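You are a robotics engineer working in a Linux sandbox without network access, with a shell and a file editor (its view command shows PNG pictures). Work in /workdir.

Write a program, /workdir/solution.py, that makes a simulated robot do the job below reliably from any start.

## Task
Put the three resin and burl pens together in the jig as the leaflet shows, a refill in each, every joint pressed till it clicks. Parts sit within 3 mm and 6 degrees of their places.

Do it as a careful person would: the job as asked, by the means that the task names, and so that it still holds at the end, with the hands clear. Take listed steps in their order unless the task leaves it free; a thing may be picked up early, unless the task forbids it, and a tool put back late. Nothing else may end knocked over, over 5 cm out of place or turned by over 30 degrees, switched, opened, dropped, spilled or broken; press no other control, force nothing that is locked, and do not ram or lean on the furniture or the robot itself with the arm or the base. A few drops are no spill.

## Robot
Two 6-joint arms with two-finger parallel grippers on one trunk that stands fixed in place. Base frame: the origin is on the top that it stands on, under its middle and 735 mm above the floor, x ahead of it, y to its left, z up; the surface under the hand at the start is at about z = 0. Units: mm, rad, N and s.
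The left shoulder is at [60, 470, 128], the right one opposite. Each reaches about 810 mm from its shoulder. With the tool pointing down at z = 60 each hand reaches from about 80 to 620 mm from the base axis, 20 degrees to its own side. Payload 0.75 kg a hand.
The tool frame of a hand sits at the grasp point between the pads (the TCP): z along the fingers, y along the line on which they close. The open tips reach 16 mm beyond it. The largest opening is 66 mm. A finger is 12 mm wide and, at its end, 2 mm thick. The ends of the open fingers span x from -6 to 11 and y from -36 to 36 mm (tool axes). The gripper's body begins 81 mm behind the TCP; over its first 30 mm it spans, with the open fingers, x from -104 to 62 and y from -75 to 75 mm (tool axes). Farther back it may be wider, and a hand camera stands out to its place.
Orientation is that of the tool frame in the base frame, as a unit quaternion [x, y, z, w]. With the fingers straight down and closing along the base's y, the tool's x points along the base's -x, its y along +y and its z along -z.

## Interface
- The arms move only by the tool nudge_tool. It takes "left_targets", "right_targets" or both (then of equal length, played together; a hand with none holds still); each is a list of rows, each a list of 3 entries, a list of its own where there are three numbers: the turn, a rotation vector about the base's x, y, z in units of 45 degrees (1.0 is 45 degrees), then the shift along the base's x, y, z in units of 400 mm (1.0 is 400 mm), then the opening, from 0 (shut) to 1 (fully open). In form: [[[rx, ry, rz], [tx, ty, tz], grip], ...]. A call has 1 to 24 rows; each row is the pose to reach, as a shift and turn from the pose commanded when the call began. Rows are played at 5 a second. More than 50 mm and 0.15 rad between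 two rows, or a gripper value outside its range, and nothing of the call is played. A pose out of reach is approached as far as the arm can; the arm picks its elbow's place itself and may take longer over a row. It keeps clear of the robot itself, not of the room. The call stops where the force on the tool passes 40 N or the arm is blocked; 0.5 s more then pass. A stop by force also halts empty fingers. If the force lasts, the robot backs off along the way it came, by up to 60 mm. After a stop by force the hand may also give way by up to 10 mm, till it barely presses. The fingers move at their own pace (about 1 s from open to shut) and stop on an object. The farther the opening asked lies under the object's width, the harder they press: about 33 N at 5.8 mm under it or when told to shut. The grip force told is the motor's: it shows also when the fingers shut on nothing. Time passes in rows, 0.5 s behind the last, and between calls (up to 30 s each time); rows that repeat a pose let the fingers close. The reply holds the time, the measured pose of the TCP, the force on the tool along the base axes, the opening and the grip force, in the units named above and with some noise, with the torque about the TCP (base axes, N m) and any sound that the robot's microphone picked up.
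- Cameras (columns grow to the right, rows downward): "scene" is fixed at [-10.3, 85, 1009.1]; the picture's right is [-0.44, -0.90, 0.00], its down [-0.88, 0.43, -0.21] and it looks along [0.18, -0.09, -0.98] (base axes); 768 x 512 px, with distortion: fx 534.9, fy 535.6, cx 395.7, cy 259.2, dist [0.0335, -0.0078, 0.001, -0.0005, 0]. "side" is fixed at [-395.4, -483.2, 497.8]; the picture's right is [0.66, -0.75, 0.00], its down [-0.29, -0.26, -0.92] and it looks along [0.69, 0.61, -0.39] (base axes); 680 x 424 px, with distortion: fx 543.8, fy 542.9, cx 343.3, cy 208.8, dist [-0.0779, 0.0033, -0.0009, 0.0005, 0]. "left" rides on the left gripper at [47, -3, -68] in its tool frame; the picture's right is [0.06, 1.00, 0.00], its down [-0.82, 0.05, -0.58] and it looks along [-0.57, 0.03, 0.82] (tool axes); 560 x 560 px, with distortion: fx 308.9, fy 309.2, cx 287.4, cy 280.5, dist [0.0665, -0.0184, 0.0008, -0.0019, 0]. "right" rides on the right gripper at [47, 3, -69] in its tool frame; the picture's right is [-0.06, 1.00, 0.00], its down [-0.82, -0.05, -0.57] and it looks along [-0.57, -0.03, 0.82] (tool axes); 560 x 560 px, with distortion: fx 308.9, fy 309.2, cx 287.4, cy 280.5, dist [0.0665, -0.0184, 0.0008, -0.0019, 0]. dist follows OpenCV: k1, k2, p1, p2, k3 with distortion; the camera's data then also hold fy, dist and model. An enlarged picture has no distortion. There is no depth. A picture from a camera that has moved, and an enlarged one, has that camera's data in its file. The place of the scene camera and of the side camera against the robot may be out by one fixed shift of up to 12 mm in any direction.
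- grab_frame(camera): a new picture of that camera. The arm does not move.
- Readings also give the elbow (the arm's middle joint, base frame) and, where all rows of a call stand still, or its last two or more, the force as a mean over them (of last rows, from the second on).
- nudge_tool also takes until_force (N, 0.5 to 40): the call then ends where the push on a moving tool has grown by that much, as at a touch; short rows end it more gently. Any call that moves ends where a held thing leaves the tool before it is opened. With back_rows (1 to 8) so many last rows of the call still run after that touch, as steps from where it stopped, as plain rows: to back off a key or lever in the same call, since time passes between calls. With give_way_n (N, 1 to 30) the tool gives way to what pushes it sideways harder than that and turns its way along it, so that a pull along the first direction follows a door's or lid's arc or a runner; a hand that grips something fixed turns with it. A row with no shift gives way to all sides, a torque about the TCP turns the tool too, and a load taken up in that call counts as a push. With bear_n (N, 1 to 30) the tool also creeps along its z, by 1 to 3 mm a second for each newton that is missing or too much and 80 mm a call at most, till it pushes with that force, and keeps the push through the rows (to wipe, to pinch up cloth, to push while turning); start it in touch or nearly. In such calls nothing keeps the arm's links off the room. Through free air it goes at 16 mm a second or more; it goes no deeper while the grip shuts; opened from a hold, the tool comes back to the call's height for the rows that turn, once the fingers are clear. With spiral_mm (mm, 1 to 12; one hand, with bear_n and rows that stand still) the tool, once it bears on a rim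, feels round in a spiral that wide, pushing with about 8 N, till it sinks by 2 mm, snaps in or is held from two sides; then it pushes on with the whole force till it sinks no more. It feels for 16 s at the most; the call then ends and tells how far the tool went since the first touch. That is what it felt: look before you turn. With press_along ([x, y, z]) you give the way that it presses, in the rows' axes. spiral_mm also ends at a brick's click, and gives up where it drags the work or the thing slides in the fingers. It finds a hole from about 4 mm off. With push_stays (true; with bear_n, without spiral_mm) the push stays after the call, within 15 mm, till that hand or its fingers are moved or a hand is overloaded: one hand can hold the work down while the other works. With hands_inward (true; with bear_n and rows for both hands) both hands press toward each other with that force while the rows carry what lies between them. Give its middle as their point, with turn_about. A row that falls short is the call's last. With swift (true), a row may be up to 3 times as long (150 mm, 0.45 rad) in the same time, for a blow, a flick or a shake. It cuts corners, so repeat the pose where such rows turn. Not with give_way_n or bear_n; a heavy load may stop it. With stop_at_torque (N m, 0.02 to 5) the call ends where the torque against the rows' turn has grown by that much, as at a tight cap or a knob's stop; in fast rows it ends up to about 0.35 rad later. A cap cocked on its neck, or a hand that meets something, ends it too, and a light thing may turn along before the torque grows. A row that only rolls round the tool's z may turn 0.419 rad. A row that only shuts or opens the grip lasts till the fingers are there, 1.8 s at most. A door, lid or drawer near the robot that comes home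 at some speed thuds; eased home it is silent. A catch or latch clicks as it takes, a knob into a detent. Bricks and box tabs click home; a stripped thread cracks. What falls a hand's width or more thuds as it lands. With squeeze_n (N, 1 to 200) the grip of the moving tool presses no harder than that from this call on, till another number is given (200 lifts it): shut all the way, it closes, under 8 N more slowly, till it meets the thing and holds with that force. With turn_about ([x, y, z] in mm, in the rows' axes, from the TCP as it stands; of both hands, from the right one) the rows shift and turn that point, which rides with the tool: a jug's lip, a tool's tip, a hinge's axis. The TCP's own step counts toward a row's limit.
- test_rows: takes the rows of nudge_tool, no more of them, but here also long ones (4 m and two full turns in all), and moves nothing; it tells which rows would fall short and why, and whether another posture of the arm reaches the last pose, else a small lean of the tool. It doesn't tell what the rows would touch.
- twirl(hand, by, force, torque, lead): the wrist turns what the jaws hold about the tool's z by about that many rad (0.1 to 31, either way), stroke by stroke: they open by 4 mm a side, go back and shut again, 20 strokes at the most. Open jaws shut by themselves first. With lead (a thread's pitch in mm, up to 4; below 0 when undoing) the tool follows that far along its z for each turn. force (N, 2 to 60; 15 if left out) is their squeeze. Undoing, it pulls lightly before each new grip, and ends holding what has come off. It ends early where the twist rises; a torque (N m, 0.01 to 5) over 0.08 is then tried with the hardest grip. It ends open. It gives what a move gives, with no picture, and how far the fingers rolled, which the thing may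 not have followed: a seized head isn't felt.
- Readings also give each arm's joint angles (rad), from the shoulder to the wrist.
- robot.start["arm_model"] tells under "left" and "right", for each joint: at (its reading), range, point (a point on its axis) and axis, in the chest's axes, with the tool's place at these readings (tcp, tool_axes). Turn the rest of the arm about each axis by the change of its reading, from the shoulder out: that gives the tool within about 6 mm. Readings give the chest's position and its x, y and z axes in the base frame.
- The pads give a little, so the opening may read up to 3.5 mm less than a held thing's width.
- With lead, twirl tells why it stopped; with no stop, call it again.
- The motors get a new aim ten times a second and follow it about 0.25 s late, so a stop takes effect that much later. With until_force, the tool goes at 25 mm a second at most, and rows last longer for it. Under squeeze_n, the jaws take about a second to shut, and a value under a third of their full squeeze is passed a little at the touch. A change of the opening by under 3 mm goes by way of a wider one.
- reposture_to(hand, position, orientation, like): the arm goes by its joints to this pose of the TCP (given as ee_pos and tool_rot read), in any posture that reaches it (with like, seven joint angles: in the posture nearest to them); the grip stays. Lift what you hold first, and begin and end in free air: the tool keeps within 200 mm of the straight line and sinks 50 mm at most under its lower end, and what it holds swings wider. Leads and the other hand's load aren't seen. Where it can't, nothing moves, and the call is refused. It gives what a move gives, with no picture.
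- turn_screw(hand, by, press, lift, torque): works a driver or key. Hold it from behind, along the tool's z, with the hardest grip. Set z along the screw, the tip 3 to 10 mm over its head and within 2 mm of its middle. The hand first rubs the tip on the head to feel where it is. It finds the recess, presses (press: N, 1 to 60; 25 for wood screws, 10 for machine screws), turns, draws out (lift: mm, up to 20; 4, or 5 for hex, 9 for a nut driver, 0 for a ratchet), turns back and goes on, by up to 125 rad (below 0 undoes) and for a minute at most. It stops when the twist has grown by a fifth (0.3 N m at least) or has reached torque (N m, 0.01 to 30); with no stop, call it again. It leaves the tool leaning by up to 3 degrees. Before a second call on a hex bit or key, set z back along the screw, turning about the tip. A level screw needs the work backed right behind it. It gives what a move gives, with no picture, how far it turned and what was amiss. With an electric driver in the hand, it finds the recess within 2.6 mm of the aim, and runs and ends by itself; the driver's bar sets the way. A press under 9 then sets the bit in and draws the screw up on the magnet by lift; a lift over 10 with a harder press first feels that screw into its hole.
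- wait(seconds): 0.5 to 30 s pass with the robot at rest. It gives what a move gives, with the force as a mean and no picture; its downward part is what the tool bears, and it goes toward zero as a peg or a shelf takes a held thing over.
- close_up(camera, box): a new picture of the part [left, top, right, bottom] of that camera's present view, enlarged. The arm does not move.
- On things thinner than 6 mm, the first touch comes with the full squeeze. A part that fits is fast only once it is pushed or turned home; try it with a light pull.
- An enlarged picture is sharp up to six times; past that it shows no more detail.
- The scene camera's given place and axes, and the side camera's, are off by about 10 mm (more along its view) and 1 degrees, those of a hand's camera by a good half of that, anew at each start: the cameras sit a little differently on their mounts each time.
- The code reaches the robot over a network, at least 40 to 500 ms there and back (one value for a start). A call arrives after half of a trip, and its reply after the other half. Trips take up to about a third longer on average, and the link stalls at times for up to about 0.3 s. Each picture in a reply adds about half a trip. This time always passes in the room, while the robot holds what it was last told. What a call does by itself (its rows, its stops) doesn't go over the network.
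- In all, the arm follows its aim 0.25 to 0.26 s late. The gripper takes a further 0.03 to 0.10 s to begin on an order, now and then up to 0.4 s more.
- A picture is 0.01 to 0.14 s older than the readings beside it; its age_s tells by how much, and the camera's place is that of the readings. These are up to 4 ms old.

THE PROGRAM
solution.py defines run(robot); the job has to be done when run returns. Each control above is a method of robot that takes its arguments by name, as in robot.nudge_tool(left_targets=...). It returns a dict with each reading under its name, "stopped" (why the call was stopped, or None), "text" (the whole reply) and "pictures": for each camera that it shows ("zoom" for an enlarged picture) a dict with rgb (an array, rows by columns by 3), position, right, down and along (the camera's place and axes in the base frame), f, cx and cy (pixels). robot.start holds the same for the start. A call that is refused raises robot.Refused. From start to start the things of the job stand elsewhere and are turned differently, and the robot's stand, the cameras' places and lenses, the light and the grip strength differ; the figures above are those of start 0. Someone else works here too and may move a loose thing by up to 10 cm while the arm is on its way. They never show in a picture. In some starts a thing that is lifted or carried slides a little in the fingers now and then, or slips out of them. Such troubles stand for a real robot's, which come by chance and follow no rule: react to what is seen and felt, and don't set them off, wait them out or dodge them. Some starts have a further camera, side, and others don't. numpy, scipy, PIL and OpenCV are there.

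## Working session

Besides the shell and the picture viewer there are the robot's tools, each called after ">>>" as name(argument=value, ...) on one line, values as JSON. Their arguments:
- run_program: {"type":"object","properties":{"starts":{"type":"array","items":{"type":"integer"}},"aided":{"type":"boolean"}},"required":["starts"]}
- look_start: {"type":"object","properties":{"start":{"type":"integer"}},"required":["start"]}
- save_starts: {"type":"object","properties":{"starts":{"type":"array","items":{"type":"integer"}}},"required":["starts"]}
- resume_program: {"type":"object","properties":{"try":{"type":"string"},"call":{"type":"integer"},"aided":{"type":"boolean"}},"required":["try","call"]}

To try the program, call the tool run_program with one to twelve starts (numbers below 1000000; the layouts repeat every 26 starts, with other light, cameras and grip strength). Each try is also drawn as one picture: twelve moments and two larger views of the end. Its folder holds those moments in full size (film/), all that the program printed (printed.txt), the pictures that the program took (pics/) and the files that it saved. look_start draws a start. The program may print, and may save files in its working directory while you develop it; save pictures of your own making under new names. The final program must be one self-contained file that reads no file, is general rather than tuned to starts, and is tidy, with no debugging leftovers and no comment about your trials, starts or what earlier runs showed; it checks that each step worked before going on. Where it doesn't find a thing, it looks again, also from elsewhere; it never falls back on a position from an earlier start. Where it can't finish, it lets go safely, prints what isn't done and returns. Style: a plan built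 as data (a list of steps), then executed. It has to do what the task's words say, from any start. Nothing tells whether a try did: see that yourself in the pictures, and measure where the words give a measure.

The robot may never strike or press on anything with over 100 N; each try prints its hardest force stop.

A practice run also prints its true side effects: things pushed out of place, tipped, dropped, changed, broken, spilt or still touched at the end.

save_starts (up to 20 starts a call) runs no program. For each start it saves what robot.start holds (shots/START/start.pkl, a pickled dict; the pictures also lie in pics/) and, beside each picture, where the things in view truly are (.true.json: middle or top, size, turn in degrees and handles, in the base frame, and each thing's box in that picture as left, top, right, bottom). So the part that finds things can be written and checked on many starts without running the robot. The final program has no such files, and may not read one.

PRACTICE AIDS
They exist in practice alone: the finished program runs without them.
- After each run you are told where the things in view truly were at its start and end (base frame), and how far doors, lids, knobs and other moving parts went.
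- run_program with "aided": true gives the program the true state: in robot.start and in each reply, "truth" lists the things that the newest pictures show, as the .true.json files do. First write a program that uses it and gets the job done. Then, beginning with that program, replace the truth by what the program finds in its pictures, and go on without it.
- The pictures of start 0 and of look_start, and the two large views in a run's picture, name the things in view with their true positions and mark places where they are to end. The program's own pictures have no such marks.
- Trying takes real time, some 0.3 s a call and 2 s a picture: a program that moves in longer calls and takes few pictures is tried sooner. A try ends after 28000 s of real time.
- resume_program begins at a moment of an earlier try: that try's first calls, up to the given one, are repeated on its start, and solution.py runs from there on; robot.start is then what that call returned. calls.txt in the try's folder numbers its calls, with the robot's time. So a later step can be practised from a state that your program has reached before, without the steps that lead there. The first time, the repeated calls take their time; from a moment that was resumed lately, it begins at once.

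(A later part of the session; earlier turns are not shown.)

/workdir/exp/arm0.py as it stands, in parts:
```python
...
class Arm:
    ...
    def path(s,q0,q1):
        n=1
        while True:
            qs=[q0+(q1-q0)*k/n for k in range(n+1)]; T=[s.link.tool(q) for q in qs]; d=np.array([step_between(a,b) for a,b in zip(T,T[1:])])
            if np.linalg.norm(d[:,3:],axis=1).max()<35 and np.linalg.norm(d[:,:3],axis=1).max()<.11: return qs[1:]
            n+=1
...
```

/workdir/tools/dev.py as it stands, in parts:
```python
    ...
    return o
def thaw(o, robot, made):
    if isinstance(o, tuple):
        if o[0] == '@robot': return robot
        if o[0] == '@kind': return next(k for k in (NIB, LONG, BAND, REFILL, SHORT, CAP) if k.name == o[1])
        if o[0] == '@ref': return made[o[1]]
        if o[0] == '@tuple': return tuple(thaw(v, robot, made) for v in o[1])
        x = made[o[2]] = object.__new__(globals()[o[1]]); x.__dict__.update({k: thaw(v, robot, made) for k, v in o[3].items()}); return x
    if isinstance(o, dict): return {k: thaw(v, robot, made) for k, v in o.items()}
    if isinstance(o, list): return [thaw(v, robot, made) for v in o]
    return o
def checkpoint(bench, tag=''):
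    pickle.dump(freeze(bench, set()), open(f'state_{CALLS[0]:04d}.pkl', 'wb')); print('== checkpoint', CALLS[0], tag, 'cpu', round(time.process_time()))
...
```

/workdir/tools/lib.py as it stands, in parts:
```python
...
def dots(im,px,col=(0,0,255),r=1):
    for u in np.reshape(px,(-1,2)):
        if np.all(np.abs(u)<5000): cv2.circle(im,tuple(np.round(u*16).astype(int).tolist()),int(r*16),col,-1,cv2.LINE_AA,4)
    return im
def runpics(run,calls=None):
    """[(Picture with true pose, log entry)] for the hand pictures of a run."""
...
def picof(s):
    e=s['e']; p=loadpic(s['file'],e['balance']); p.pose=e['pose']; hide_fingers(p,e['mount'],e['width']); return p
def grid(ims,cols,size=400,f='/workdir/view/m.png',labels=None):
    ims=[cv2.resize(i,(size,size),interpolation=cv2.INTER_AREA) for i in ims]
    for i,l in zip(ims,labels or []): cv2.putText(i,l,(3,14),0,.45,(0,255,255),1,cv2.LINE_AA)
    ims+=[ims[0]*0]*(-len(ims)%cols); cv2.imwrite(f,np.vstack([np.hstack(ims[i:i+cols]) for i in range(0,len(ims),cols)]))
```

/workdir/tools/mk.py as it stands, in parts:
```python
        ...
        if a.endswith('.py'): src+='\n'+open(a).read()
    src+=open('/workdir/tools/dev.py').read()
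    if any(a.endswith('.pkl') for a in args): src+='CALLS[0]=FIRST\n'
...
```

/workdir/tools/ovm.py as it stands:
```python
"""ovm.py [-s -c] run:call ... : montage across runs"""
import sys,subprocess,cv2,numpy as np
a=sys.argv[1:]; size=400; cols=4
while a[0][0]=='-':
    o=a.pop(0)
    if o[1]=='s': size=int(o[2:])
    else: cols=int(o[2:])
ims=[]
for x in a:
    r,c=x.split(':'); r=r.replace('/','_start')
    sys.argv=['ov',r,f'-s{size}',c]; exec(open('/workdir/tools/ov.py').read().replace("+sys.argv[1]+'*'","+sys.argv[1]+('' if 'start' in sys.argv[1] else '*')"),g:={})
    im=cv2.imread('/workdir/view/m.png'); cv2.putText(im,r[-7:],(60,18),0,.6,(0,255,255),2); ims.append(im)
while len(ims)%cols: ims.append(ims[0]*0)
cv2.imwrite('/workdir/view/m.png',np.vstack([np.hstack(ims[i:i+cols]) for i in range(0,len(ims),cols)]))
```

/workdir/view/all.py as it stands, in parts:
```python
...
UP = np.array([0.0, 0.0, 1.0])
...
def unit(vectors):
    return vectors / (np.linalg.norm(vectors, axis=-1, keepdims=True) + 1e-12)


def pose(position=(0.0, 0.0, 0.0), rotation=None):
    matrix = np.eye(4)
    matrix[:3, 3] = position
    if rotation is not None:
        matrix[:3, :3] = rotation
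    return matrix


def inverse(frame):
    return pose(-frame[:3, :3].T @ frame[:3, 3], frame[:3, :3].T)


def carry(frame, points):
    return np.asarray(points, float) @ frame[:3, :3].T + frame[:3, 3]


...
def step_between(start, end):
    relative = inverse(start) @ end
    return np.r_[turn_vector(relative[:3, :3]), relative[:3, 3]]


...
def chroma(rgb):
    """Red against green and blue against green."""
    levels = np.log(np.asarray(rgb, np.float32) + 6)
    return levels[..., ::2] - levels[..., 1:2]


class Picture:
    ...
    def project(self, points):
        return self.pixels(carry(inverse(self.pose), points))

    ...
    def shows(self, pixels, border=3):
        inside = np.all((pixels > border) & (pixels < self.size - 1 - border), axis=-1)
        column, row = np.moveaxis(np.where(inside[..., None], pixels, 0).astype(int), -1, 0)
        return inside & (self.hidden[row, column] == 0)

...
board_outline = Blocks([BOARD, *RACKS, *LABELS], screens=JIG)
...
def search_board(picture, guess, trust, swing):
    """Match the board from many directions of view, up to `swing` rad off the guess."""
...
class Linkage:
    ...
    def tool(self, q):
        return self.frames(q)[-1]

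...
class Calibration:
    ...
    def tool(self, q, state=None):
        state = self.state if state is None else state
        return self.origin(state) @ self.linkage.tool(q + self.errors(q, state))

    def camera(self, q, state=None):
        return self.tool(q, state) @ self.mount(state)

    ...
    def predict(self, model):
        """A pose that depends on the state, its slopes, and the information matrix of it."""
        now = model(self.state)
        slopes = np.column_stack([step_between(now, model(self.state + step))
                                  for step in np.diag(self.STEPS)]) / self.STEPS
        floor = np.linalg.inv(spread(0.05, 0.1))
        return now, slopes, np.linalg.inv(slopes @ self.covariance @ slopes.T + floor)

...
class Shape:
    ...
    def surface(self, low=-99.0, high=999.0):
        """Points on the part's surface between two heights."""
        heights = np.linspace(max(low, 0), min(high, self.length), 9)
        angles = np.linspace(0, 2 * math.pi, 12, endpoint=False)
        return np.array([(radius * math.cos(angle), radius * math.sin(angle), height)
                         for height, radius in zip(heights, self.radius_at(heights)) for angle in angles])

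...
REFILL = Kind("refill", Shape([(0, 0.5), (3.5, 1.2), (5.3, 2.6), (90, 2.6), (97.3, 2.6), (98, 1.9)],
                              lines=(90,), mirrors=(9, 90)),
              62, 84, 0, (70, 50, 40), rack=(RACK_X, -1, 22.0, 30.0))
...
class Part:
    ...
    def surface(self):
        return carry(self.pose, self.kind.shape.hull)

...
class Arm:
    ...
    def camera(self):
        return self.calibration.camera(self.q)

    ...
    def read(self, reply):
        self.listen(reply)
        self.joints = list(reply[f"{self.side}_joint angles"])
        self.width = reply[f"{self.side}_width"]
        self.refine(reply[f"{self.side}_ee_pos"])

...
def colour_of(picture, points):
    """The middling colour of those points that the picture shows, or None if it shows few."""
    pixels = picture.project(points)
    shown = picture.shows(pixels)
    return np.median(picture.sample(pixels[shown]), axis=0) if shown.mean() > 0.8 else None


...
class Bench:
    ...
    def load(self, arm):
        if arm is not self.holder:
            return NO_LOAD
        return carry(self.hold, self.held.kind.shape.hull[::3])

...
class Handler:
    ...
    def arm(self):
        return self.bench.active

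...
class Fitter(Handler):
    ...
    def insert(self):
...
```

View /workdir/view/m.png

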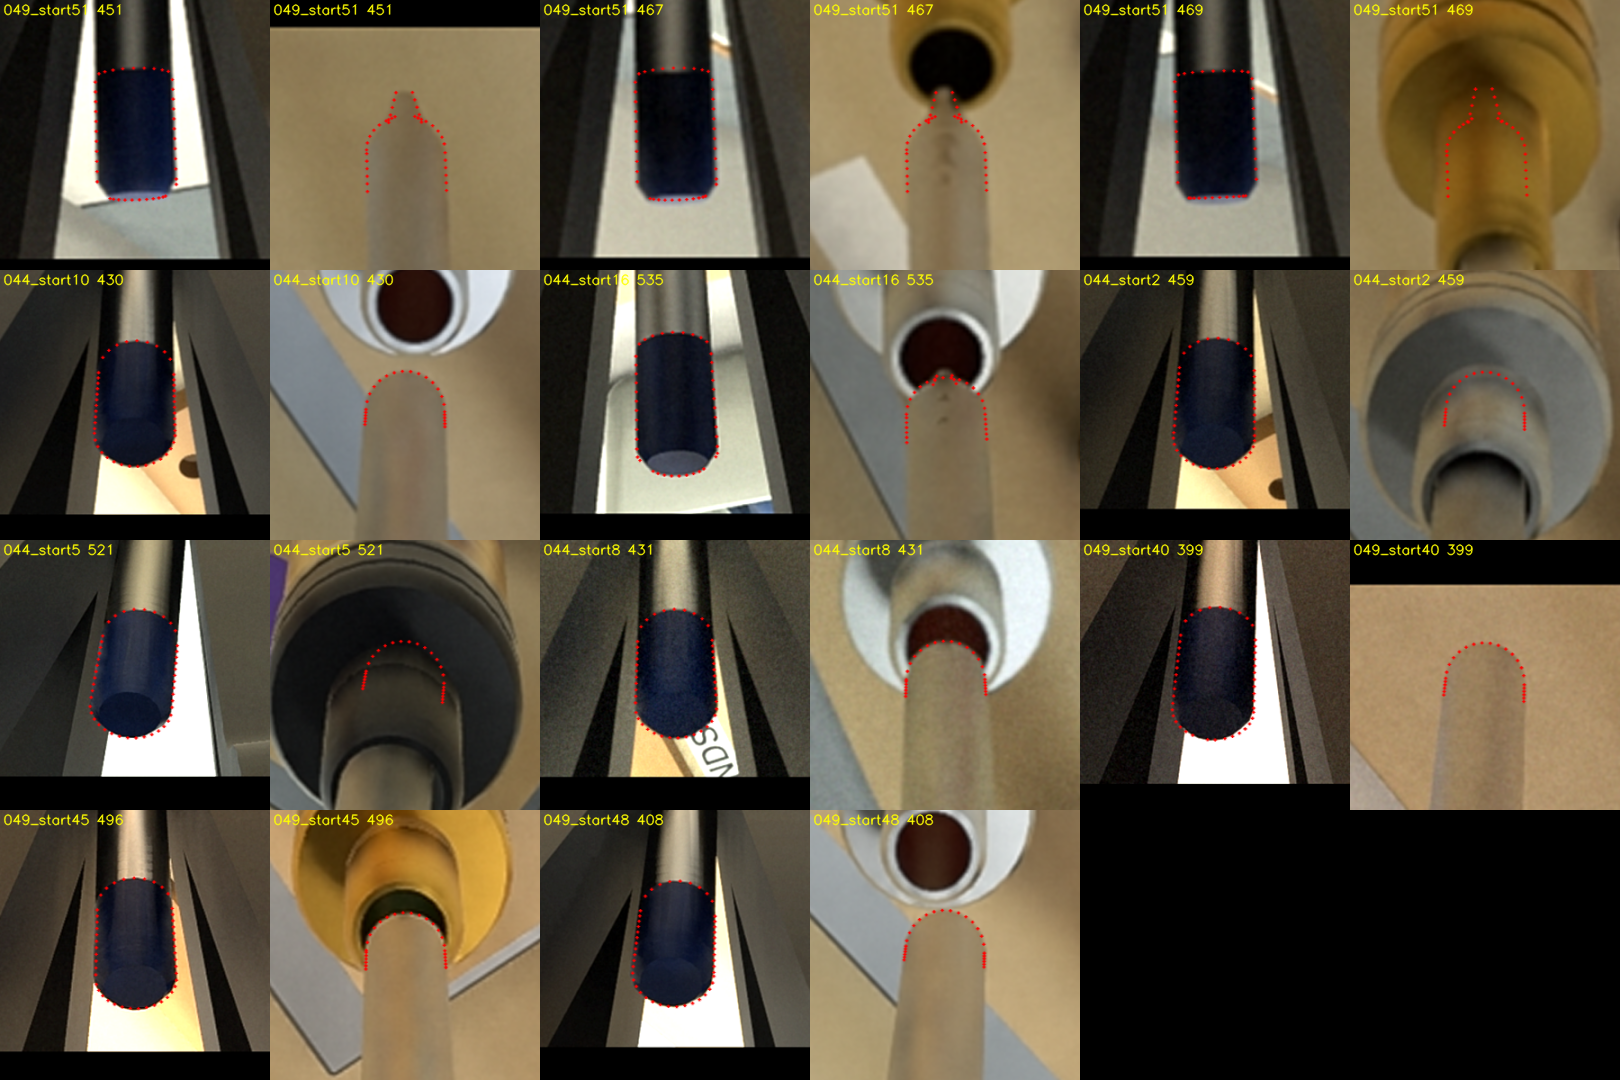

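```bash
cd /workdir && cat > tools/t21.py <<'E'
import re,glob,numpy as np
for f in sorted(glob.glob('runs/04[3-9]_start*/out.txt')):
    for l in open(f):
        m=re.match(r'\s+fit (\d+) held (\w+) refill (\d+)/(\d+) .*change \[(.*)\] \[(.*)\]',l)
        if m:
            a=np.array(m[5].split(),float); b=np.array(m[6].split(),float)
            if np.abs(a).max()>1.0 or np.abs(b).max()>1.5: print(f.split('/')[1],m[1],m[2],m[3],m[4],a,b)
E
python3 tools/t21.py; for r in 45:130 48:421 50:370 50:433; do echo "--- $r"; grep -B6 -m2 "TROUBLE" runs/049_start${r%:*}/out.txt | grep -v settle | cut -c1-170; done
```

```text
044_start10 477 purple 21 21 [-0.  -1.1  0. ] [ 1.4 -0.  -0.3]
044_start12 402 teal 67 83 [0.  1.6 0. ] [-1.8  0.  -0.4]
044_start13 466 red 44 56 [-0. -0.  0.] [-1.6  0.2 -0.4]
044_start16 494 teal 67 83 [-0.   0.9  0. ] [-1.9  0.1 -1.5]
044_start18 449 purple 39 49 [-0.  -1.3 -0. ] [ 1.6 -0.   0.1]
044_start2 410 teal 47 59 [ 0.2 -1.5 -0. ] [2.  0.3 0.3]
044_start5 499 purple 45 52 [-0.5 -1.1 -0. ] [ 1.6 -0.2  0.5]
049_start26 416 teal 35 43 [ 0.   1.2 -0. ] [-1.4  0.  -0.2]
049_start26 436 red 61 77 [0.3 0.2 0. ] [-1.7  0.4  0.1]
049_start40 399 teal 41 53 [-0.1  0.1 -0. ] [-1.6  0.1  1. ]
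049_start41 376 teal 68 77 [-0.   0.9  0. ] [-2.   0.1 -0.8]
049_start43 443 red 49 60 [-0.2  0.6  0. ] [-2.2 -0.  -0.3]
049_start51 469 teal 42 43 [0.1 5.7 0. ] [-8.4  0.1  0.3]
049_start51 476 teal 62 79 [ 0.3  4.4 -0. ] [-7.7  0.5  0.2]
049_start51 495 teal 53 79 [-0.9  0.3  0. ] [-0.3 -1.6  0. ]
049_start51 499 teal 56 80 [-1.2 -0.8  0. ] [ 1.  -1.9  0. ]
--- 45:130
   stands [-0.1 -1.3 -0.4] -0.0
== checkpoint 130 teal long barrel fit cpu 30
   take teal long barrel left (42, 12, 0) roll -45 cost 0.6
   look 136 left 41/92 [-0.1 -0.1  0. ] [-0.8  0.1 -4.8]
   fit 137 teal long barrel 71/152 [111.6 196.2  18.5] axis [0. 0.] moved [ -1.9 -12.3   0.5]
   fit 139 teal long barrel 59/152 [112.3 195.6  19.6] axis [0.3 0.3] moved [ 0.9 -0.3  1.1]
TROUBLE teal long barrel it is not where it was
--
== checkpoint 141 teal long barrel fit cpu 32
   look 144 left 18/78 [0. 0. 0.] [0. 0. 0.]
   fit 145 teal long barrel 75/152 [112.8 195.8  19.4] axis [0.6 0.2] moved [ 1.8 -0.2  0.8]
   take teal long barrel left (42, 12, 0) roll -75 cost 0.55
   look 148 left 50/134 [ 0.1  0.  -0.1] [-0.6  0.7 -2.3]
   fit 149 teal long barrel 42/152 [110.3 194.5  19.8] axis [0.5 0.4] moved [-2.6 -1.2  0.5]
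TROUBLE teal long barrel it is not where it was
--- 48:421
   refill at [ 0.1 -0.1  1. ]
== checkpoint 421 purple refill fit cpu 51
   take purple refill right (70, 0, 0) roll 0 cost 0.01
   look 424 right 166/196 [0. 0. 0.] [ 0.  -0.3  0. ]
   fit 425 purple refill 30/46 [  72.7 -263.9   22.1] axis [ 1.6 -0.2] moved [ 2.4 -0.3  0. ]
   fit 427 purple refill 26/47 [  72.8 -264.    22.1] axis [ 1.7 -0.1] moved [0.3 0.1 0.1]
TROUBLE purple refill it is not where it was
--- 50:370
   stands [ 0.5  0.1 -0.4] 0.0
== checkpoint 370 teal refill fit cpu 46
   take teal refill right (70, 0, 0) roll 0 cost 0.01
   look 374 right 194/203 [ 0.   0.1 -0. ] [ 0.1 -0.1  0. ]
   fit 375 teal refill 28/46 [  73.3 -159.6   22.1] axis [-1.6 -1.6] moved [-2.5 -2.3  0. ]
   fit 377 teal refill 28/46 [  73.5 -159.7   22.1] axis [-2.5 -1.5] moved [-1.2  0.  -0. ]
TROUBLE teal refill it is not where it was
--
   refill at [ 0.1 -0.2  0.4]
== checkpoint 433 red refill fit cpu 51
   take red refill right (70, 0, 0) roll 0 cost 0.02
   look 436 right 188/198 [ 0.1 -0.   0.1] [-0.1 -0.4 -0.3]
   fit 437 red refill 28/46 [  72.9 -211.7   22.1] axis [ 0.5 -1.5] moved [ 0.8 -2.3  0. ]
   fit 439 red refill 28/46 [  72.6 -211.8   22.1] axis [ 1.9 -1.6] moved [ 2.  -0.2  0. ]
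TROUBLE red refill it is not where it was
--- 50:433
   stands [ 0.5  0.1 -0.4] 0.0
== checkpoint 370 teal refill fit cpu 46
   take teal refill right (70, 0, 0) roll 0 cost 0.01
   look 374 right 194/203 [ 0.   0.1 -0. ] [ 0.1 -0.1  0. ]
   fit 375 teal refill 28/46 [  73.3 -159.6   22.1] axis [-1.6 -1.6] moved [-2.5 -2.3  0. ]
   fit 377 teal refill 28/46 [  73.5 -159.7   22.1] axis [-2.5 -1.5] moved [-1.2  0.  -0. ]
TROUBLE teal refill it is not where it was
--
   refill at [ 0.1 -0.2  0.4]
== checkpoint 433 red refill fit cpu 51
   take red refill right (70, 0, 0) roll 0 cost 0.02
   look 436 right 188/198 [ 0.1 -0.   0.1] [-0.1 -0.4 -0.3]
   fit 437 red refill 28/46 [  72.9 -211.7   22.1] axis [ 0.5 -1.5] moved [ 0.8 -2.3  0. ]
   fit 439 red refill 28/46 [  72.6 -211.8   22.1] axis [ 1.9 -1.6] moved [ 2.  -0.2  0. ]
TROUBLE red refill it is not where it was
```

```bash
cd /workdir && cat tools/ov.py | head -40; python3 tools/ovm.py -s400 -c4 049/45:136 049/45:137 049/45:139 049/45:144 049/48:425 049/48:427 049/50:377 049/50:439
```

```text
"""ov.py run call [call...] : montage of logged pictures with their fits (raw: prefix r)"""
import sys; sys.path.insert(0,'/workdir/tools')
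from lib import *
run=[os.path.basename(r) for r in glob.glob('/workdir/runs/'+sys.argv[1]+'*')][0]
args=sys.argv[2:]; size=480; cols=3
while args[0].startswith('-'):
    a=args.pop(0)
    if a.startswith('-s'): size=int(a[2:])
    if a.startswith('-c'): cols=int(a[2:])
want=[(a.startswith('r'),int(a.lstrip('r'))) for a in args]
pics={e['call']:(p,e) for p,e in runpics(run,{c for _,c in want})}
ims=[]
for raw,c in want:
    if c not in pics: print('no',c,sorted(pics)); continue
    p,e=pics[c]; im=p.rgb[...,::-1].copy()
    if not raw:
        if e['box'] is None:
            o=board_outline(p.pose[:3,3]); px=p.project(o.points); dots(im,px[p.shows(px)],(0,200,0))
        for name,T in e['fits']:
            if name=='jig':
                o=jig_outline(inverse(inverse(p.pose)@T)[:3,3]); dots(im,p.project(carry(T,o.points)),(255,0,0))
            else:
                k=next((k for k in (NIB,LONG,BAND,REFILL,SHORT,CAP) if name.endswith(k.name)),None)
                if k: draw(p,k.shape,T,im)
    im=cv2.resize(im,(size,size*im.shape[0]//im.shape[1]),interpolation=cv2.INTER_AREA); cv2.putText(im,str(c),(4,18),0,.6,(0,255,255),2); ims.append(im)
h=max(i.shape[0] for i in ims); ims=[np.pad(i,((0,h-i.shape[0]),(0,0),(0,0))) for i in ims]
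cols=min(cols,len(ims))
while len(ims)%cols: ims.append(ims[0]*0)
cv2.imwrite('/workdir/view/m.png',np.vstack([np.hstack(ims[i:i+cols]) for i in range(0,len(ims),cols)]))
```

View /workdir/view/m.png

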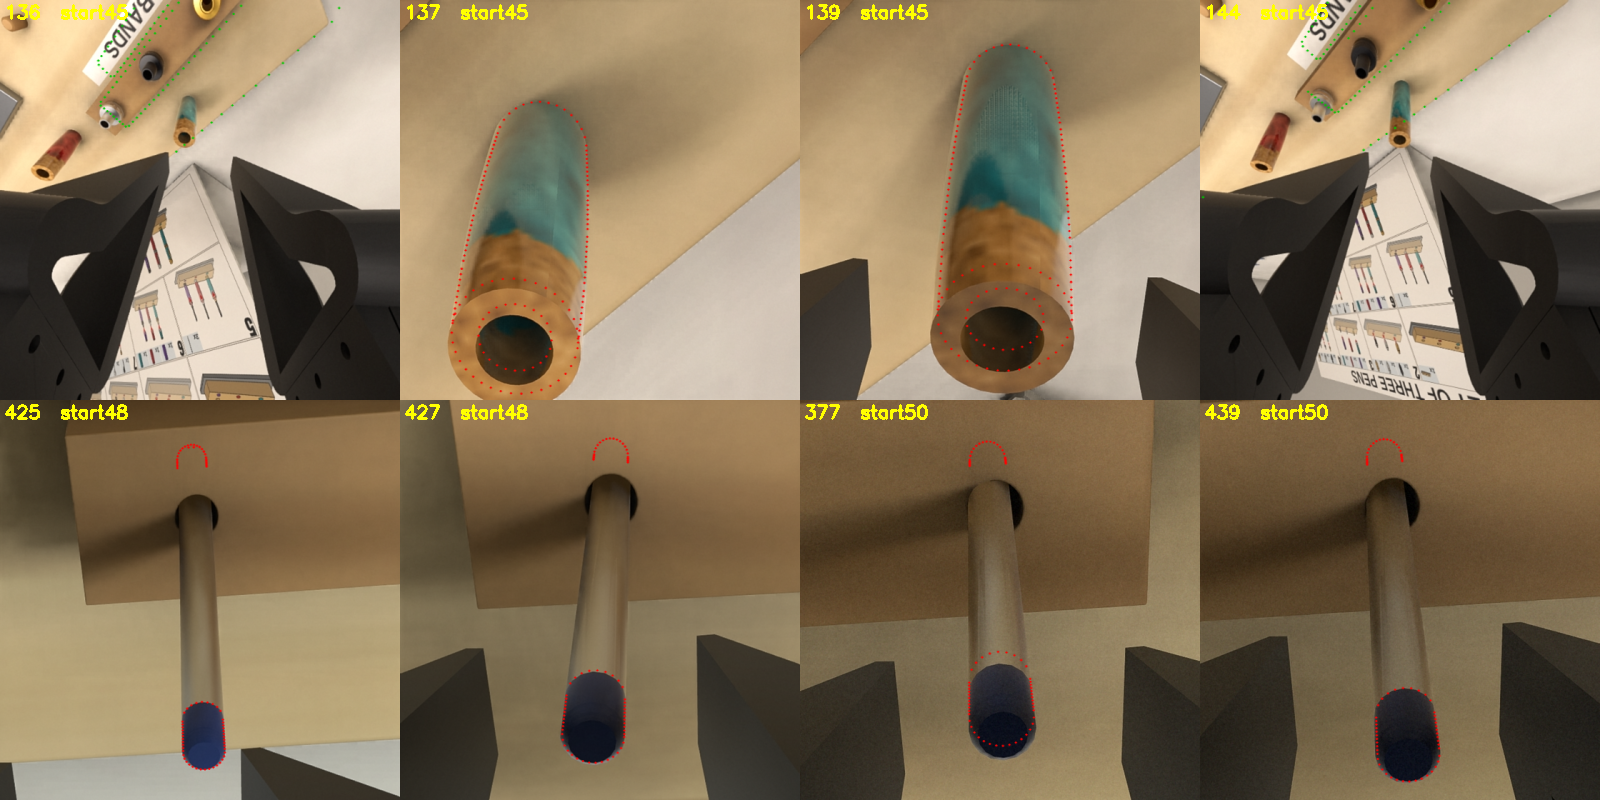

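```bash
cd /workdir && grep "look" runs/049_start45/out.txt | head -24; cat > tools/t22.py <<'E'
import sys; sys.path.insert(0,'/workdir/tools')
from lib import *
S=pickle.load(open('/workdir/view/refset.pkl','rb'))
H=[s for s in S if not s['name'].startswith('held')]
R=[]
for s in H:
    p=picof(s); frame=s['T']
    toward = unit(carry(inverse(frame), p.pose[:3, 3]) * (1, 1, 0))
    cs=[colour_of(p, carry(frame, 0.4 * REFILL.shape.surface(95, 95) * (1, 1, 0) + spot)) for spot in (1.8 * toward + 92.5 * UP, 97 * UP - 0.5 * toward, 1.8*toward+80*UP)]
    if any(c is None for c in cs): continue
    R.append((min(chroma(c)@(-1,1) for c in cs[:2]),s['run'],s['call'],cs,[chroma(c) for c in cs]))
R.sort(key=lambda r:r[0])
for r in R[:14]: print(round(r[0],2),r[1],r[2],[c.round() for c in r[3]],r[4])
print(len(R), np.percentile([r[4][2]@(-1,1) for r in R],[50,90,99,100]))
E
python3 tools/t22.py; grep -h " look " runs/04[49]*/out.txt | awk '{split($4,a,"/"); print int(10*a[1]/(a[2]+0.01))}' | sort -n | uniq -c; cat src/c_board.py src/d_kinematics.py
```

```text
   look 5 right 245/250 [-2.7 -1.2 -3.9] [10.2 13.  -0.5]
   look 12 right 232/234 [-0.6 -0.  -0. ] [-7.2 -0.3  0.3]
   look 17 right 365/371 [0.2 0.  0.1] [-1.1  1.1  1.8]
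   look 25 left 303/313 [-2.2 -5.1  5.8] [-0.3  1.  -1.7]
   look 30 right 259/269 [-0.3  0.   0.1] [-0.2  1.   0.8]
   look 42 right 162/187 [-0.   0.2 -0.1] [1.4 0.1 1.1]
   look 63 right 282/287 [-0.  -0.1  0.1] [-0.4 -0.6 -0.8]
   look 77 right 123/140 [-0.1  0.1 -0. ] [0.3 0.5 0.2]
   look 95 right 213/215 [ 0.  -0.2  0. ] [-0.9 -0.6 -0.6]
   look 105 right 122/132 [ 0.   0.2 -0.1] [1.  0.2 0.2]
   look 136 left 41/92 [-0.1 -0.1  0. ] [-0.8  0.1 -4.8]
   look 144 left 18/78 [0. 0. 0.] [0. 0. 0.]
   look 148 left 50/134 [ 0.1  0.  -0.1] [-0.6  0.7 -2.3]
   look 154 left 26/73 [0. 0. 0.] [0. 0. 0.]
   look 158 left 35/88 [-0.2  0.4  0.3] [1.7 0.5 1.7]
   look 164 left 23/70 [0. 0. 0.] [0. 0. 0.]
   look 168 left 246/405 [-1.2  0.3  0.1] [2.2 2.2 6.2]
   look 180 left 133/161 [-0.   0.8 -0. ] [-1.6  4.7  3.7]
   look 244 right 199/208 [-0.   0.1  0.1] [ 0.1 -0.3  1.1]
   look 253 right 168/191 [ 0.  -0.1 -0.1] [-0.1  0.2 -0.8]
   look 281 right 100/129 [-0.   0.2  0.1] [ 0.4 -0.4  1.5]
   look 290 right 96/138 [ 0.  -0.1 -0. ] [-0.4 -0.1 -0.6]
   look 321 left 165/177 [-0.1 -0.  -0.2] [ 2.3  3.2 -1. ]
   look 331 left 132/166 [0.1 0.1 0.2] [ 1.5 -2.6  1.2]
0.16 049_start50 377 [array([47., 47., 57.], dtype=float32), array([11., 15., 29.], dtype=float32), array([126., 112.,  91.], dtype=float32)] [array([0.01, 0.17], dtype=float32), array([-0.22,  0.51], dtype=float32), array([ 0.11, -0.2 ], dtype=float32)]
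0.17 049_start50 439 [array([33., 33., 41.], dtype=float32), array([12., 15., 28.], dtype=float32), array([113., 103.,  84.], dtype=float32)] [array([0.01, 0.18], dtype=float32), array([-0.15,  0.48], dtype=float32), array([ 0.09, -0.19], dtype=float32)]
0.19 049_start48 427 [array([42., 42., 52.], dtype=float32), array([14., 18., 31.], dtype=float32), array([135., 119.,  93.], dtype=float32)] [array([0.  , 0.19], dtype=float32), array([-0.18,  0.43], dtype=float32), array([ 0.12, -0.23], dtype=float32)]
0.2 049_start48 398 [array([39., 38., 48.], dtype=float32), array([12., 16., 28.], dtype=float32), array([119., 104.,  85.], dtype=float32)] [array([0.01, 0.21], dtype=float32), array([-0.18,  0.43], dtype=float32), array([ 0.13, -0.19], dtype=float32)]
0.23 049_start35 470 [array([41., 42., 53.], dtype=float32), array([15., 19., 33.], dtype=float32), array([131., 117.,  93.], dtype=float32)] [array([-0.01,  0.22], dtype=float32), array([-0.17,  0.43], dtype=float32), array([ 0.11, -0.22], dtype=float32)]
0.23 044_start8 447 [array([40., 41., 52.], dtype=float32), array([14., 18., 30.], dtype=float32), array([131., 116.,  90.], dtype=float32)] [array([-0.03,  0.2 ], dtype=float32), array([-0.2 ,  0.41], dtype=float32), array([ 0.11, -0.24], dtype=float32)]
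0.23 049_start35 498 [array([43., 44., 56.], dtype=float32), array([18., 22., 37.], dtype=float32), array([137., 121.,  94.], dtype=float32)] [array([-0.01,  0.22], dtype=float32), array([-0.16,  0.43], dtype=float32), array([ 0.12, -0.24], dtype=float32)]
0.23 049_start40 392 [array([40., 40., 52.], dtype=float32), array([21., 23., 37.], dtype=float32), array([138., 124., 101.], dtype=float32)] [array([-0.01,  0.22], dtype=float32), array([-0.1 ,  0.39], dtype=float32), array([ 0.1, -0.2], dtype=float32)]
0.24 044_start18 391 [array([42., 43., 55.], dtype=float32), array([20., 22., 34.], dtype=float32), array([149., 133., 106.], dtype=float32)] [array([-0.02,  0.22], dtype=float32), array([-0.09,  0.33], dtype=float32), array([ 0.1 , -0.22], dtype=float32)]
0.24 044_start10 390 [array([39., 40., 51.], dtype=float32), array([17., 21., 36.], dtype=float32), array([127., 115.,  91.], dtype=float32)] [array([-0.02,  0.23], dtype=float32), array([-0.16,  0.45], dtype=float32), array([ 0.1 , -0.22], dtype=float32)]
0.25 049_start40 455 [array([33., 33., 44.], dtype=float32), array([17., 18., 27.], dtype=float32), array([114., 101.,  79.], dtype=float32)] [array([-0.01,  0.24], dtype=float32), array([-0.05,  0.33], dtype=float32), array([ 0.11, -0.24], dtype=float32)]
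0.25 044_start6 413 [array([28., 29., 38.], dtype=float32), array([27., 35., 61.], dtype=float32), array([124., 116.,  96.], dtype=float32)] [array([-0.03,  0.21], dtype=float32), array([-0.23,  0.5 ], dtype=float32), array([ 0.06, -0.17], dtype=float32)]
0.26 049_start48 368 [array([39., 39., 52.], dtype=float32), array([14., 18., 31.], dtype=float32), array([123., 109.,  88.], dtype=float32)] [array([0.  , 0.26], dtype=float32), array([-0.18,  0.42], dtype=float32), array([ 0.12, -0.2 ], dtype=float32)]
0.27 044_start18 423 [array([48., 49., 65.], dtype=float32), array([26., 29., 41.], dtype=float32), array([167., 150., 121.], dtype=float32)] [array([-0.02,  0.25], dtype=float32), array([-0.08,  0.3 ], dtype=float32), array([ 0.1 , -0.21], dtype=float32)]
208 [-0.28 -0.03  0.03  0.04]
      1 2
      5 3
      1 4
      7 5
     23 6
     93 7
    311 8
    738 9
# ------------------------------------------------------------------------------------ the board

BOARD_TOP, JIG_TOP, HOLE_FLOOR = 18.0, 52.0, 28.0
HOLE_X, DOT_X, STATION_Y = -19.0, -43.0, (62.0, 0.0, -62.0)
RACK_X, RACK_Y = 73.0, (160.0, 212.0, 264.0)

WOODEN, GREY, DARKER, WHITE, LIGHTER = ((1, 0, -1), (-1, 0, 1), (-0.33, -0.34, -0.33), (0, 0, 1),
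                                        (0.33, 0.34, 0.33))
PAINTED = (0.0, 0.0, 0.0)
WOOD_CHROMA = np.array([0.09, -0.205])

# Lower corner, upper corner, and how the block stands out from what lies round it.
BOARD = ((-109.8, -319.5, 0.0), (138.9, 319.5, BOARD_TOP), WOODEN)
RACKS = (((-87.0, 140.0, BOARD_TOP), (-59.0, 284.0, 41.2), DARKER),
         ((59.0, 140.0, BOARD_TOP), (87.0, 284.0, 29.0), DARKER),
         ((59.0, -284.0, BOARD_TOP), (87.0, -140.0, 51.8), DARKER))
JIG = (((-69.5, -104.6, BOARD_TOP), (19.4, 104.6, 25.9), GREY),
       ((-55.0, -95.0, 26.0), (5.0, 95.0, JIG_TOP), WOODEN))
LABELS = [((x - 7.05, y - 50.05, BOARD_TOP), (x + 7.05, y + 50.05, BOARD_TOP + 0.4), WHITE)
          for x in (-98.0, -25.0, 48.0) for y in (-212.0, 212.0)]
MARKS = [((x, y, z), radius, contrast) for y in STATION_Y
         for x, z, radius, contrast in ((HOLE_X, JIG_TOP, 6.75, DARKER),
                                        (DOT_X, JIG_TOP + 0.3, 5.85, PAINTED))]


class Blocks:
    """The edges of blocks and of round marks on them.  Called with an eye, it gives their outline."""

    def __init__(self, blocks, marks=(), screens=(), gap=3.0):
        self.screens, self.rows = [*blocks, *screens], []
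        sides = [(0, -1, 0), (1, 0, 0), (0, 1, 0), (-1, 0, 0)]
        for low, high, contrast in blocks:
            height = high[2] - low[2]
            ring = [(low[0], low[1]), (high[0], low[1]), (high[0], high[1]), (low[0], high[1])]
            for i, (a, b) in enumerate(zip(ring, ring[1:] + ring[:1])):
                self.line((*a, high[2]), (*b, high[2]), UP, sides[i] if height > 1 else -UP, contrast, gap)
                if height > 1:
                    self.line((*b, low[2]), (*a, low[2]), -UP, sides[i], contrast, gap)
                if height > 10:
                    self.line((*a, high[2]), (*a, low[2]), sides[i], sides[i - 1], contrast, gap)
        for middle, radius, contrast in marks:
            for angle in np.arange(16) * math.pi / 8:
                out = np.array([math.cos(angle), math.sin(angle), 0])
                self.rows.append((middle + radius * out, np.cross(UP, out), UP, -UP, contrast))
        self.columns = [np.array(column, float) for column in zip(*self.rows)]

    def line(self, a, b, left, right, contrast, gap):
        """Add an edge with the normals of the faces to its left and to its right."""
        a, b = np.array(a, float), np.array(b, float)
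        count = int(np.clip(np.linalg.norm(b - a) / gap, 3, 16 + np.linalg.norm(b - a) / gap / 6))
        self.rows.extend((a + (b - a) * (i + 0.5) / count, unit(b - a), left, right, contrast)
                         for i in range(count))

    def __call__(self, eye):
        points, tangents, left, right, contrast = self.columns
        toward = unit(eye - points)
        facing_left, facing_right = (left * toward).sum(1), (right * toward).sum(1)
        rim = ((facing_left > 0) != (facing_right > 0)) & (np.maximum(facing_left, facing_right) > 0.15)
        crease = (facing_left > 0.15) & (facing_right > 0.15) & (left[:, 2] > 0.5)
        keep = (rim | crease) & ~behind(self.screens, points, eye)
        tangents = tangents * np.where(facing_left > 0, 1, -1)[:, None]
        contrast = np.where(crease[:, None], LIGHTER, contrast)
        return Outline(points[keep], tangents[keep], contrast[keep])


def behind(blocks, points, eye):
    """Which points the blocks hide from the eye."""
    toward = unit(eye - points) + 1e-9
    hidden = np.zeros(len(points), bool)
    for low, high, _ in blocks:
        if high[2] - low[2] > 1:
            a, b = (np.add(low, 0.3) - points) / toward, (np.subtract(high, 0.3) - points) / toward
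            enter, leave = np.minimum(a, b).max(1), np.maximum(a, b).min(1)
            hidden |= (enter < leave) & (leave > 1)
    return hidden


board_outline = Blocks([BOARD, *RACKS, *LABELS], screens=JIG)
jig_outline = Blocks(JIG, MARKS)

# The leaflet leans on an easel.  Its frame has z off the sheet, x up it from the middle of its foot.
LEAFLET_SHEET, LEAFLET_SLOPE = ((6.0, -210.0, -0.1), (303.0, 210.0, 0.0), LIGHTER), 60.0
LEAFLET_PLAN = ((17.0, -181.0, -0.1), (85.5, -22.0, 0.0), DARKER)
leaflet_outline = Blocks([LEAFLET_SHEET, LEAFLET_PLAN, ((28.0, -173.5, -0.1), (74.0, -29.5, 0.0), WOODEN)])


def white_balance(picture):
    """Gains for the colours that give the board's wood its true hue, or None if little of it shows."""
    pixels = picture.project([(x, y, BOARD_TOP) for x in (30, 110, 125) for y in range(-300, 301, 10)])
    shown = picture.shows(pixels)
    if shown.sum() < 25:
        return None
    red, blue = np.exp(WOOD_CHROMA - np.median(chroma(picture.sample(pixels[shown], picture.rgb)), axis=0))
    return np.array([red, 1, blue])


def search_board(picture, guess, trust, swing):
    """Match the board from many directions of view, up to `swing` rad off the guess."""
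    def best_of(starts, reaches, count):
        matches = [match_edges(picture, board_outline, guess, trust, reaches, start) for start in starts]
        return sorted(matches, key=lambda match: -match.found)[:count]

    angles = np.linspace(-swing, swing, 2 * max(1, round(swing * picture.focal[0] / 11)) + 1)
    rough = best_of([pose(rotation=turn([a, b, 0])) @ guess for a in angles for b in angles], (10, 6), 4)
    fine = best_of([match.pose for match in rough], (6, 4, 3, 2), 1)[0]
    return best_of([fine.pose @ pose((0, along, 0)) for along in range(-60, 61, 6)], (6, 4, 3, 2), 1)[0]


def find_board(picture):
    """Pose of the board in the base frame, or None.  Sets the picture's pose in the board's frame."""
    cell = 4.0
    x, y = np.meshgrid(np.arange(-200, 1000, cell), np.arange(-900, 900, cell), indexing="ij")
    picture.pose = picture.told
    pixels = picture.project(np.stack([x, y, np.full_like(x, BOARD_TOP)], -1))
    colour = picture.sample(pixels)
    warmth, shown = colour[..., 0] - colour[..., 2], picture.shows(pixels)
    plan = (np.clip(warmth - np.median(warmth[shown]), -5, 40) * shown).astype(np.float32)
    u, v = np.meshgrid(*[np.arange(-360, 361, cell)] * 2, indexing="ij")
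    candidates = []
    for yaw in np.radians(np.arange(-60, 61, 3)):
        bx, by = u * math.cos(yaw) + v * math.sin(yaw), v * math.cos(yaw) - u * math.sin(yaw)
        wood, rim = ((bx > BOARD[0][0] - margin) & (bx < BOARD[1][0] + margin)
                     & (np.abs(by) < BOARD[1][1] + margin) for margin in (0, 24))
        template = (wood / wood.sum() - (rim & ~wood) / (rim & ~wood).sum()).astype(np.float32)
        candidates += [(score, pose((x[i, j], y[i, j], 0), turn([0, 0, yaw])))
                       for score, i, j in peaks(cv2.filter2D(plan, -1, template), 3, 6)]
    candidates.sort(key=lambda candidate: -candidate[0])
    guesses = [inverse(picture.told) @ board @ pose((along, across, 0)) for _, board in candidates[:4]
               for along in (-20, 0, 20) for across in (-50, -25, 0, 25, 50)]
    best = max((match_edges(picture, board_outline, guess, spread((1, 1, 5), 20), (12, 8, 5, 3, 2, 2))
                for guess in guesses), key=lambda match: match.found)
    note("board", best.found, best.expected)  # DEV
    if best.share < 0.4 or best.found < 120:
        return None
    picture.pose = inverse(best.pose)
    return level(picture.told @ best.pose)


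# ------------------------------------------------------------------------------------ the arms

MOVING_JOINTS = [0, 1, 3, 4, 5, 6]


class Linkage:
    """An arm with a spherical wrist.  At zero angles it points straight up."""

    def __init__(self, model, chest):
        at, points, axes, limits = (np.array(model[key], float)[MOVING_JOINTS]
                                    for key in ("at", "point", "axis", "range"))
        undone, upright_points, upright_axes = np.eye(4), [], []
        for angle, point, axis in zip(at, points, unit(axes)):
            upright_points.append(carry(undone, point))
            upright_axes.append(undone[:3, :3] @ axis)
            undone = undone @ pose(point) @ pose(rotation=turn(-angle * axis)) @ pose(-point)
        self.signs = np.sign(np.sum(upright_axes, axis=1))
        self.limits = np.sort(limits * self.signs[:, None], axis=1)
        self.shoulder = upright_points[1] + np.round(chest)
        self.upper = upright_points[2] - upright_points[1]
        self.fore = upright_points[4][2] - upright_points[2][2]
        self.hand = carry(undone, model["tcp"])[2] - upright_points[4][2]

    def frames(self, q):
        """The frame of each link, and last that of the tool, in the base frame."""
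        offsets = (self.shoulder, (0, 0, 0), (self.upper[0], 0, self.upper[2]), (0, 0, self.fore),
                   (0, 0, 0), (0, 0, self.hand))
        frame, frames = np.eye(4), []
        for i, (angle, offset) in enumerate(zip(q, offsets)):
            c, s = math.cos(angle), math.sin(angle)
            about_z = i in (0, 3, 5)
            frame = frame @ pose(offset, [[c, -s, 0], [s, c, 0], [0, 0, 1]] if about_z
                                 else [[c, 0, s], [0, 1, 0], [-s, 0, c]])
            frames.append(frame)
        return frames

    def tool(self, q):
        return self.frames(q)[-1]

    def angles(self, tool):
        """Joint angles for a tool pose, elbow up, or None if it lies too far."""
        wrist = tool[:3, 3] - self.hand * tool[:3, 2] - self.shoulder
        upper, bend = math.hypot(self.upper[0], self.upper[2]), math.atan2(self.upper[0], self.upper[2])
        span = np.linalg.norm(wrist)
        cosine = (span ** 2 - upper ** 2 - self.fore ** 2) / (2 * upper * self.fore)
        if abs(cosine) > 0.9995:
            return None
        elbow = math.acos(cosine)
        swing = math.atan2(wrist[1], wrist[0])
        lift = (math.atan2(math.hypot(wrist[0], wrist[1]), wrist[2]) - bend
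                - math.atan2(self.fore * math.sin(elbow), upper + self.fore * cosine))
        rest = turn([0, -(lift + elbow + bend), 0]) @ turn([0, 0, -swing]) @ tool[:3, :3]
        return np.array([swing, lift, elbow + bend, math.atan2(rest[1, 2], rest[0, 2]),
                         math.acos(np.clip(rest[2, 2], -1, 1)), math.atan2(rest[2, 1], -rest[2, 0])])

    def slopes(self, q, point):
        """How a point of the tool moves with each joint, in mm per rad."""
        frames = self.frames(q)
        place = carry(frames[-1], point)
        return np.column_stack([np.cross(frame[:3, 2 if i in (0, 3, 5) else 1], place - frame[:3, 3])
                                for i, frame in enumerate(frames)])

    def slack(self, q):
        """How far (rad) the angles stay from the joints' ends and from stretched postures."""
        if q is None:
            return -1.0
        stretched = q[2] - math.atan2(self.upper[0], self.upper[2]) - 0.15
        return min((q - self.limits[:, 0]).min(), (self.limits[:, 1] - q).min(), stretched,
                   q[4] - 0.25)

    def leverage(self, q):
        """Gravity's moment about each joint, in units of the hand's weight times a metre."""
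        frames = self.frames(q)
        elbow, wrist, tip = (frames[i][:3, 3] for i in (2, 3, 5))
        masses = ((0.6 * elbow + 0.4 * self.shoulder, 0.9, 1), ((elbow + wrist) / 2, 0.8, 2),
                  ((wrist + tip) / 2, 1.0, 5))
        moments = np.zeros(6)
        for i, frame in enumerate(frames):
            axis = frame[:3, 2 if i in (0, 3, 5) else 1]
            for place, weight, last_joint in masses:
                if i <= last_joint:
                    arm = place - frame[:3, 3]
                    moments[i] += weight * (arm[0] * axis[1] - arm[1] * axis[0]) / 1000
        return moments


class Calibration:
    """Kalman estimate of where an arm's tool and camera truly are, given its motor angles."""

    JOINTS, SAG, MOUNT, BASE = slice(0, 6), slice(6, 12), slice(12, 18), slice(18, 24)
    SIGMA = np.r_[[0.04] * 6, [0.015] * 6, [0.012] * 3, 5, 5, 10, 0.002, 0.002, 0.02, 20.0, 20.0, 2.0]
    STEPS = SIGMA * 1e-3

    def __init__(self, linkage, base, mount):
        self.linkage, self.base, self.told_mount = linkage, base, mount
        self.state = np.zeros(24)
        self.covariance = np.diag(self.SIGMA ** 2)

    def mount(self, state=None):
        return stepped(self.told_mount, (self.state if state is None else state)[self.MOUNT])

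    def origin(self, state=None):
        return stepped(self.base, (self.state if state is None else state)[self.BASE])

    def errors(self, q, state):
        return state[self.JOINTS] + state[self.SAG] * self.linkage.leverage(q)

    def tool(self, q, state=None):
        state = self.state if state is None else state
        return self.origin(state) @ self.linkage.tool(q + self.errors(q, state))

    def camera(self, q, state=None):
        return self.tool(q, state) @ self.mount(state)

    def angles(self, tool):
        """The motor angles that truly put the tool there, or None."""
        q = self.linkage.angles(inverse(self.origin()) @ tool)
        return None if q is None else q - self.errors(q, self.state)

    def travelled(self, angles):
        """Let the estimate age as the joints turn."""
        self.covariance[self.JOINTS, self.JOINTS] += np.diag(2e-8 + 3e-6 * np.abs(angles))

    def predict(self, model):
        """A pose that depends on the state, its slopes, and the information matrix of it."""
        now = model(self.state)
        slopes = np.column_stack([step_between(now, model(self.state + step))
                                  for step in np.diag(self.STEPS)]) / self.STEPS
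        floor = np.linalg.inv(spread(0.05, 0.1))
        return now, slopes, np.linalg.inv(slopes @ self.covariance @ slopes.T + floor)

    def correct(self, model, match):
        """Take in a match that began from `predict(model)`."""
        now, slopes, trust = self.predict(model)
        gain = self.covariance @ slopes.T @ trust
        self.state = self.state + gain @ step_between(now, match.pose)
        narrowed = np.linalg.inv(trust) - np.linalg.inv(trust + match.information)
        self.covariance = self.covariance - gain @ narrowed @ gain.T
```

```bash
cd /workdir && cat > tools/st.py <<'E'
import sys; sys.path.insert(0,'/workdir/tools')
import lib
from lib import *
src=open('/workdir/tools/dev.py').read()
g=lib.__dict__
exec(src[src.index('def thaw'):src.index('def checkpoint')],g)
def state(run,call):
    return g['thaw'](pickle.load(open(f'/workdir/runs/{run}/state_{call:04d}.pkl','rb')),None,{})
E
cat > tools/t23.py <<'E'
import sys; sys.path.insert(0,'/workdir/tools')
from st import *
import time
b=state('049_start45',130); arm=b.arms[0]
(p,e),=runpics('049_start45',{136}); q=e['q']
def board(state): return inverse(arm.calibration.camera(q,state))
guess,sl,trust=arm.calibration.predict(board)
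_,s2,t2=arm.calibration.predict(lambda st: arm.calibration.tool(q,st)); print('tool sigma',np.sqrt(np.diag(np.linalg.inv(t2))))
print(np.sqrt(np.diag(np.linalg.inv(trust))))
ims=[]
def show(T):
    p.pose=inverse(T); im=p.rgb[...,::-1].copy(); o=board_outline(p.pose[:3,3]); px=p.project(o.points); dots(im,px[p.shows(px)],(0,200,0),1.5); ims.append(im)
show(guess)
for sw in (0.05,0.1,0.16):
    t=time.time(); m=search_board(p,guess,trust,sw); print(sw,m.found,m.expected,step_between(inverse(guess),inverse(m.pose)),time.time()-t); show(m.pose)
grid(ims,4,400)
E
python3 tools/t23.py
```

```text
tool sigma [0.01 0.01 0.   2.91 7.39 5.94]
[0.01 0.01 0.   4.45 7.39 6.73]
0.05 41 92 [-0.    0.    0.    0.16  3.51 -3.53] 0.4826991558074951
0.1 78 98 [ 0.    0.    0.    8.23 -4.36  1.09] 0.7936570644378662
0.16 78 98 [ 0.    0.    0.    8.25 -4.39  1.11] 1.0278477668762207
```

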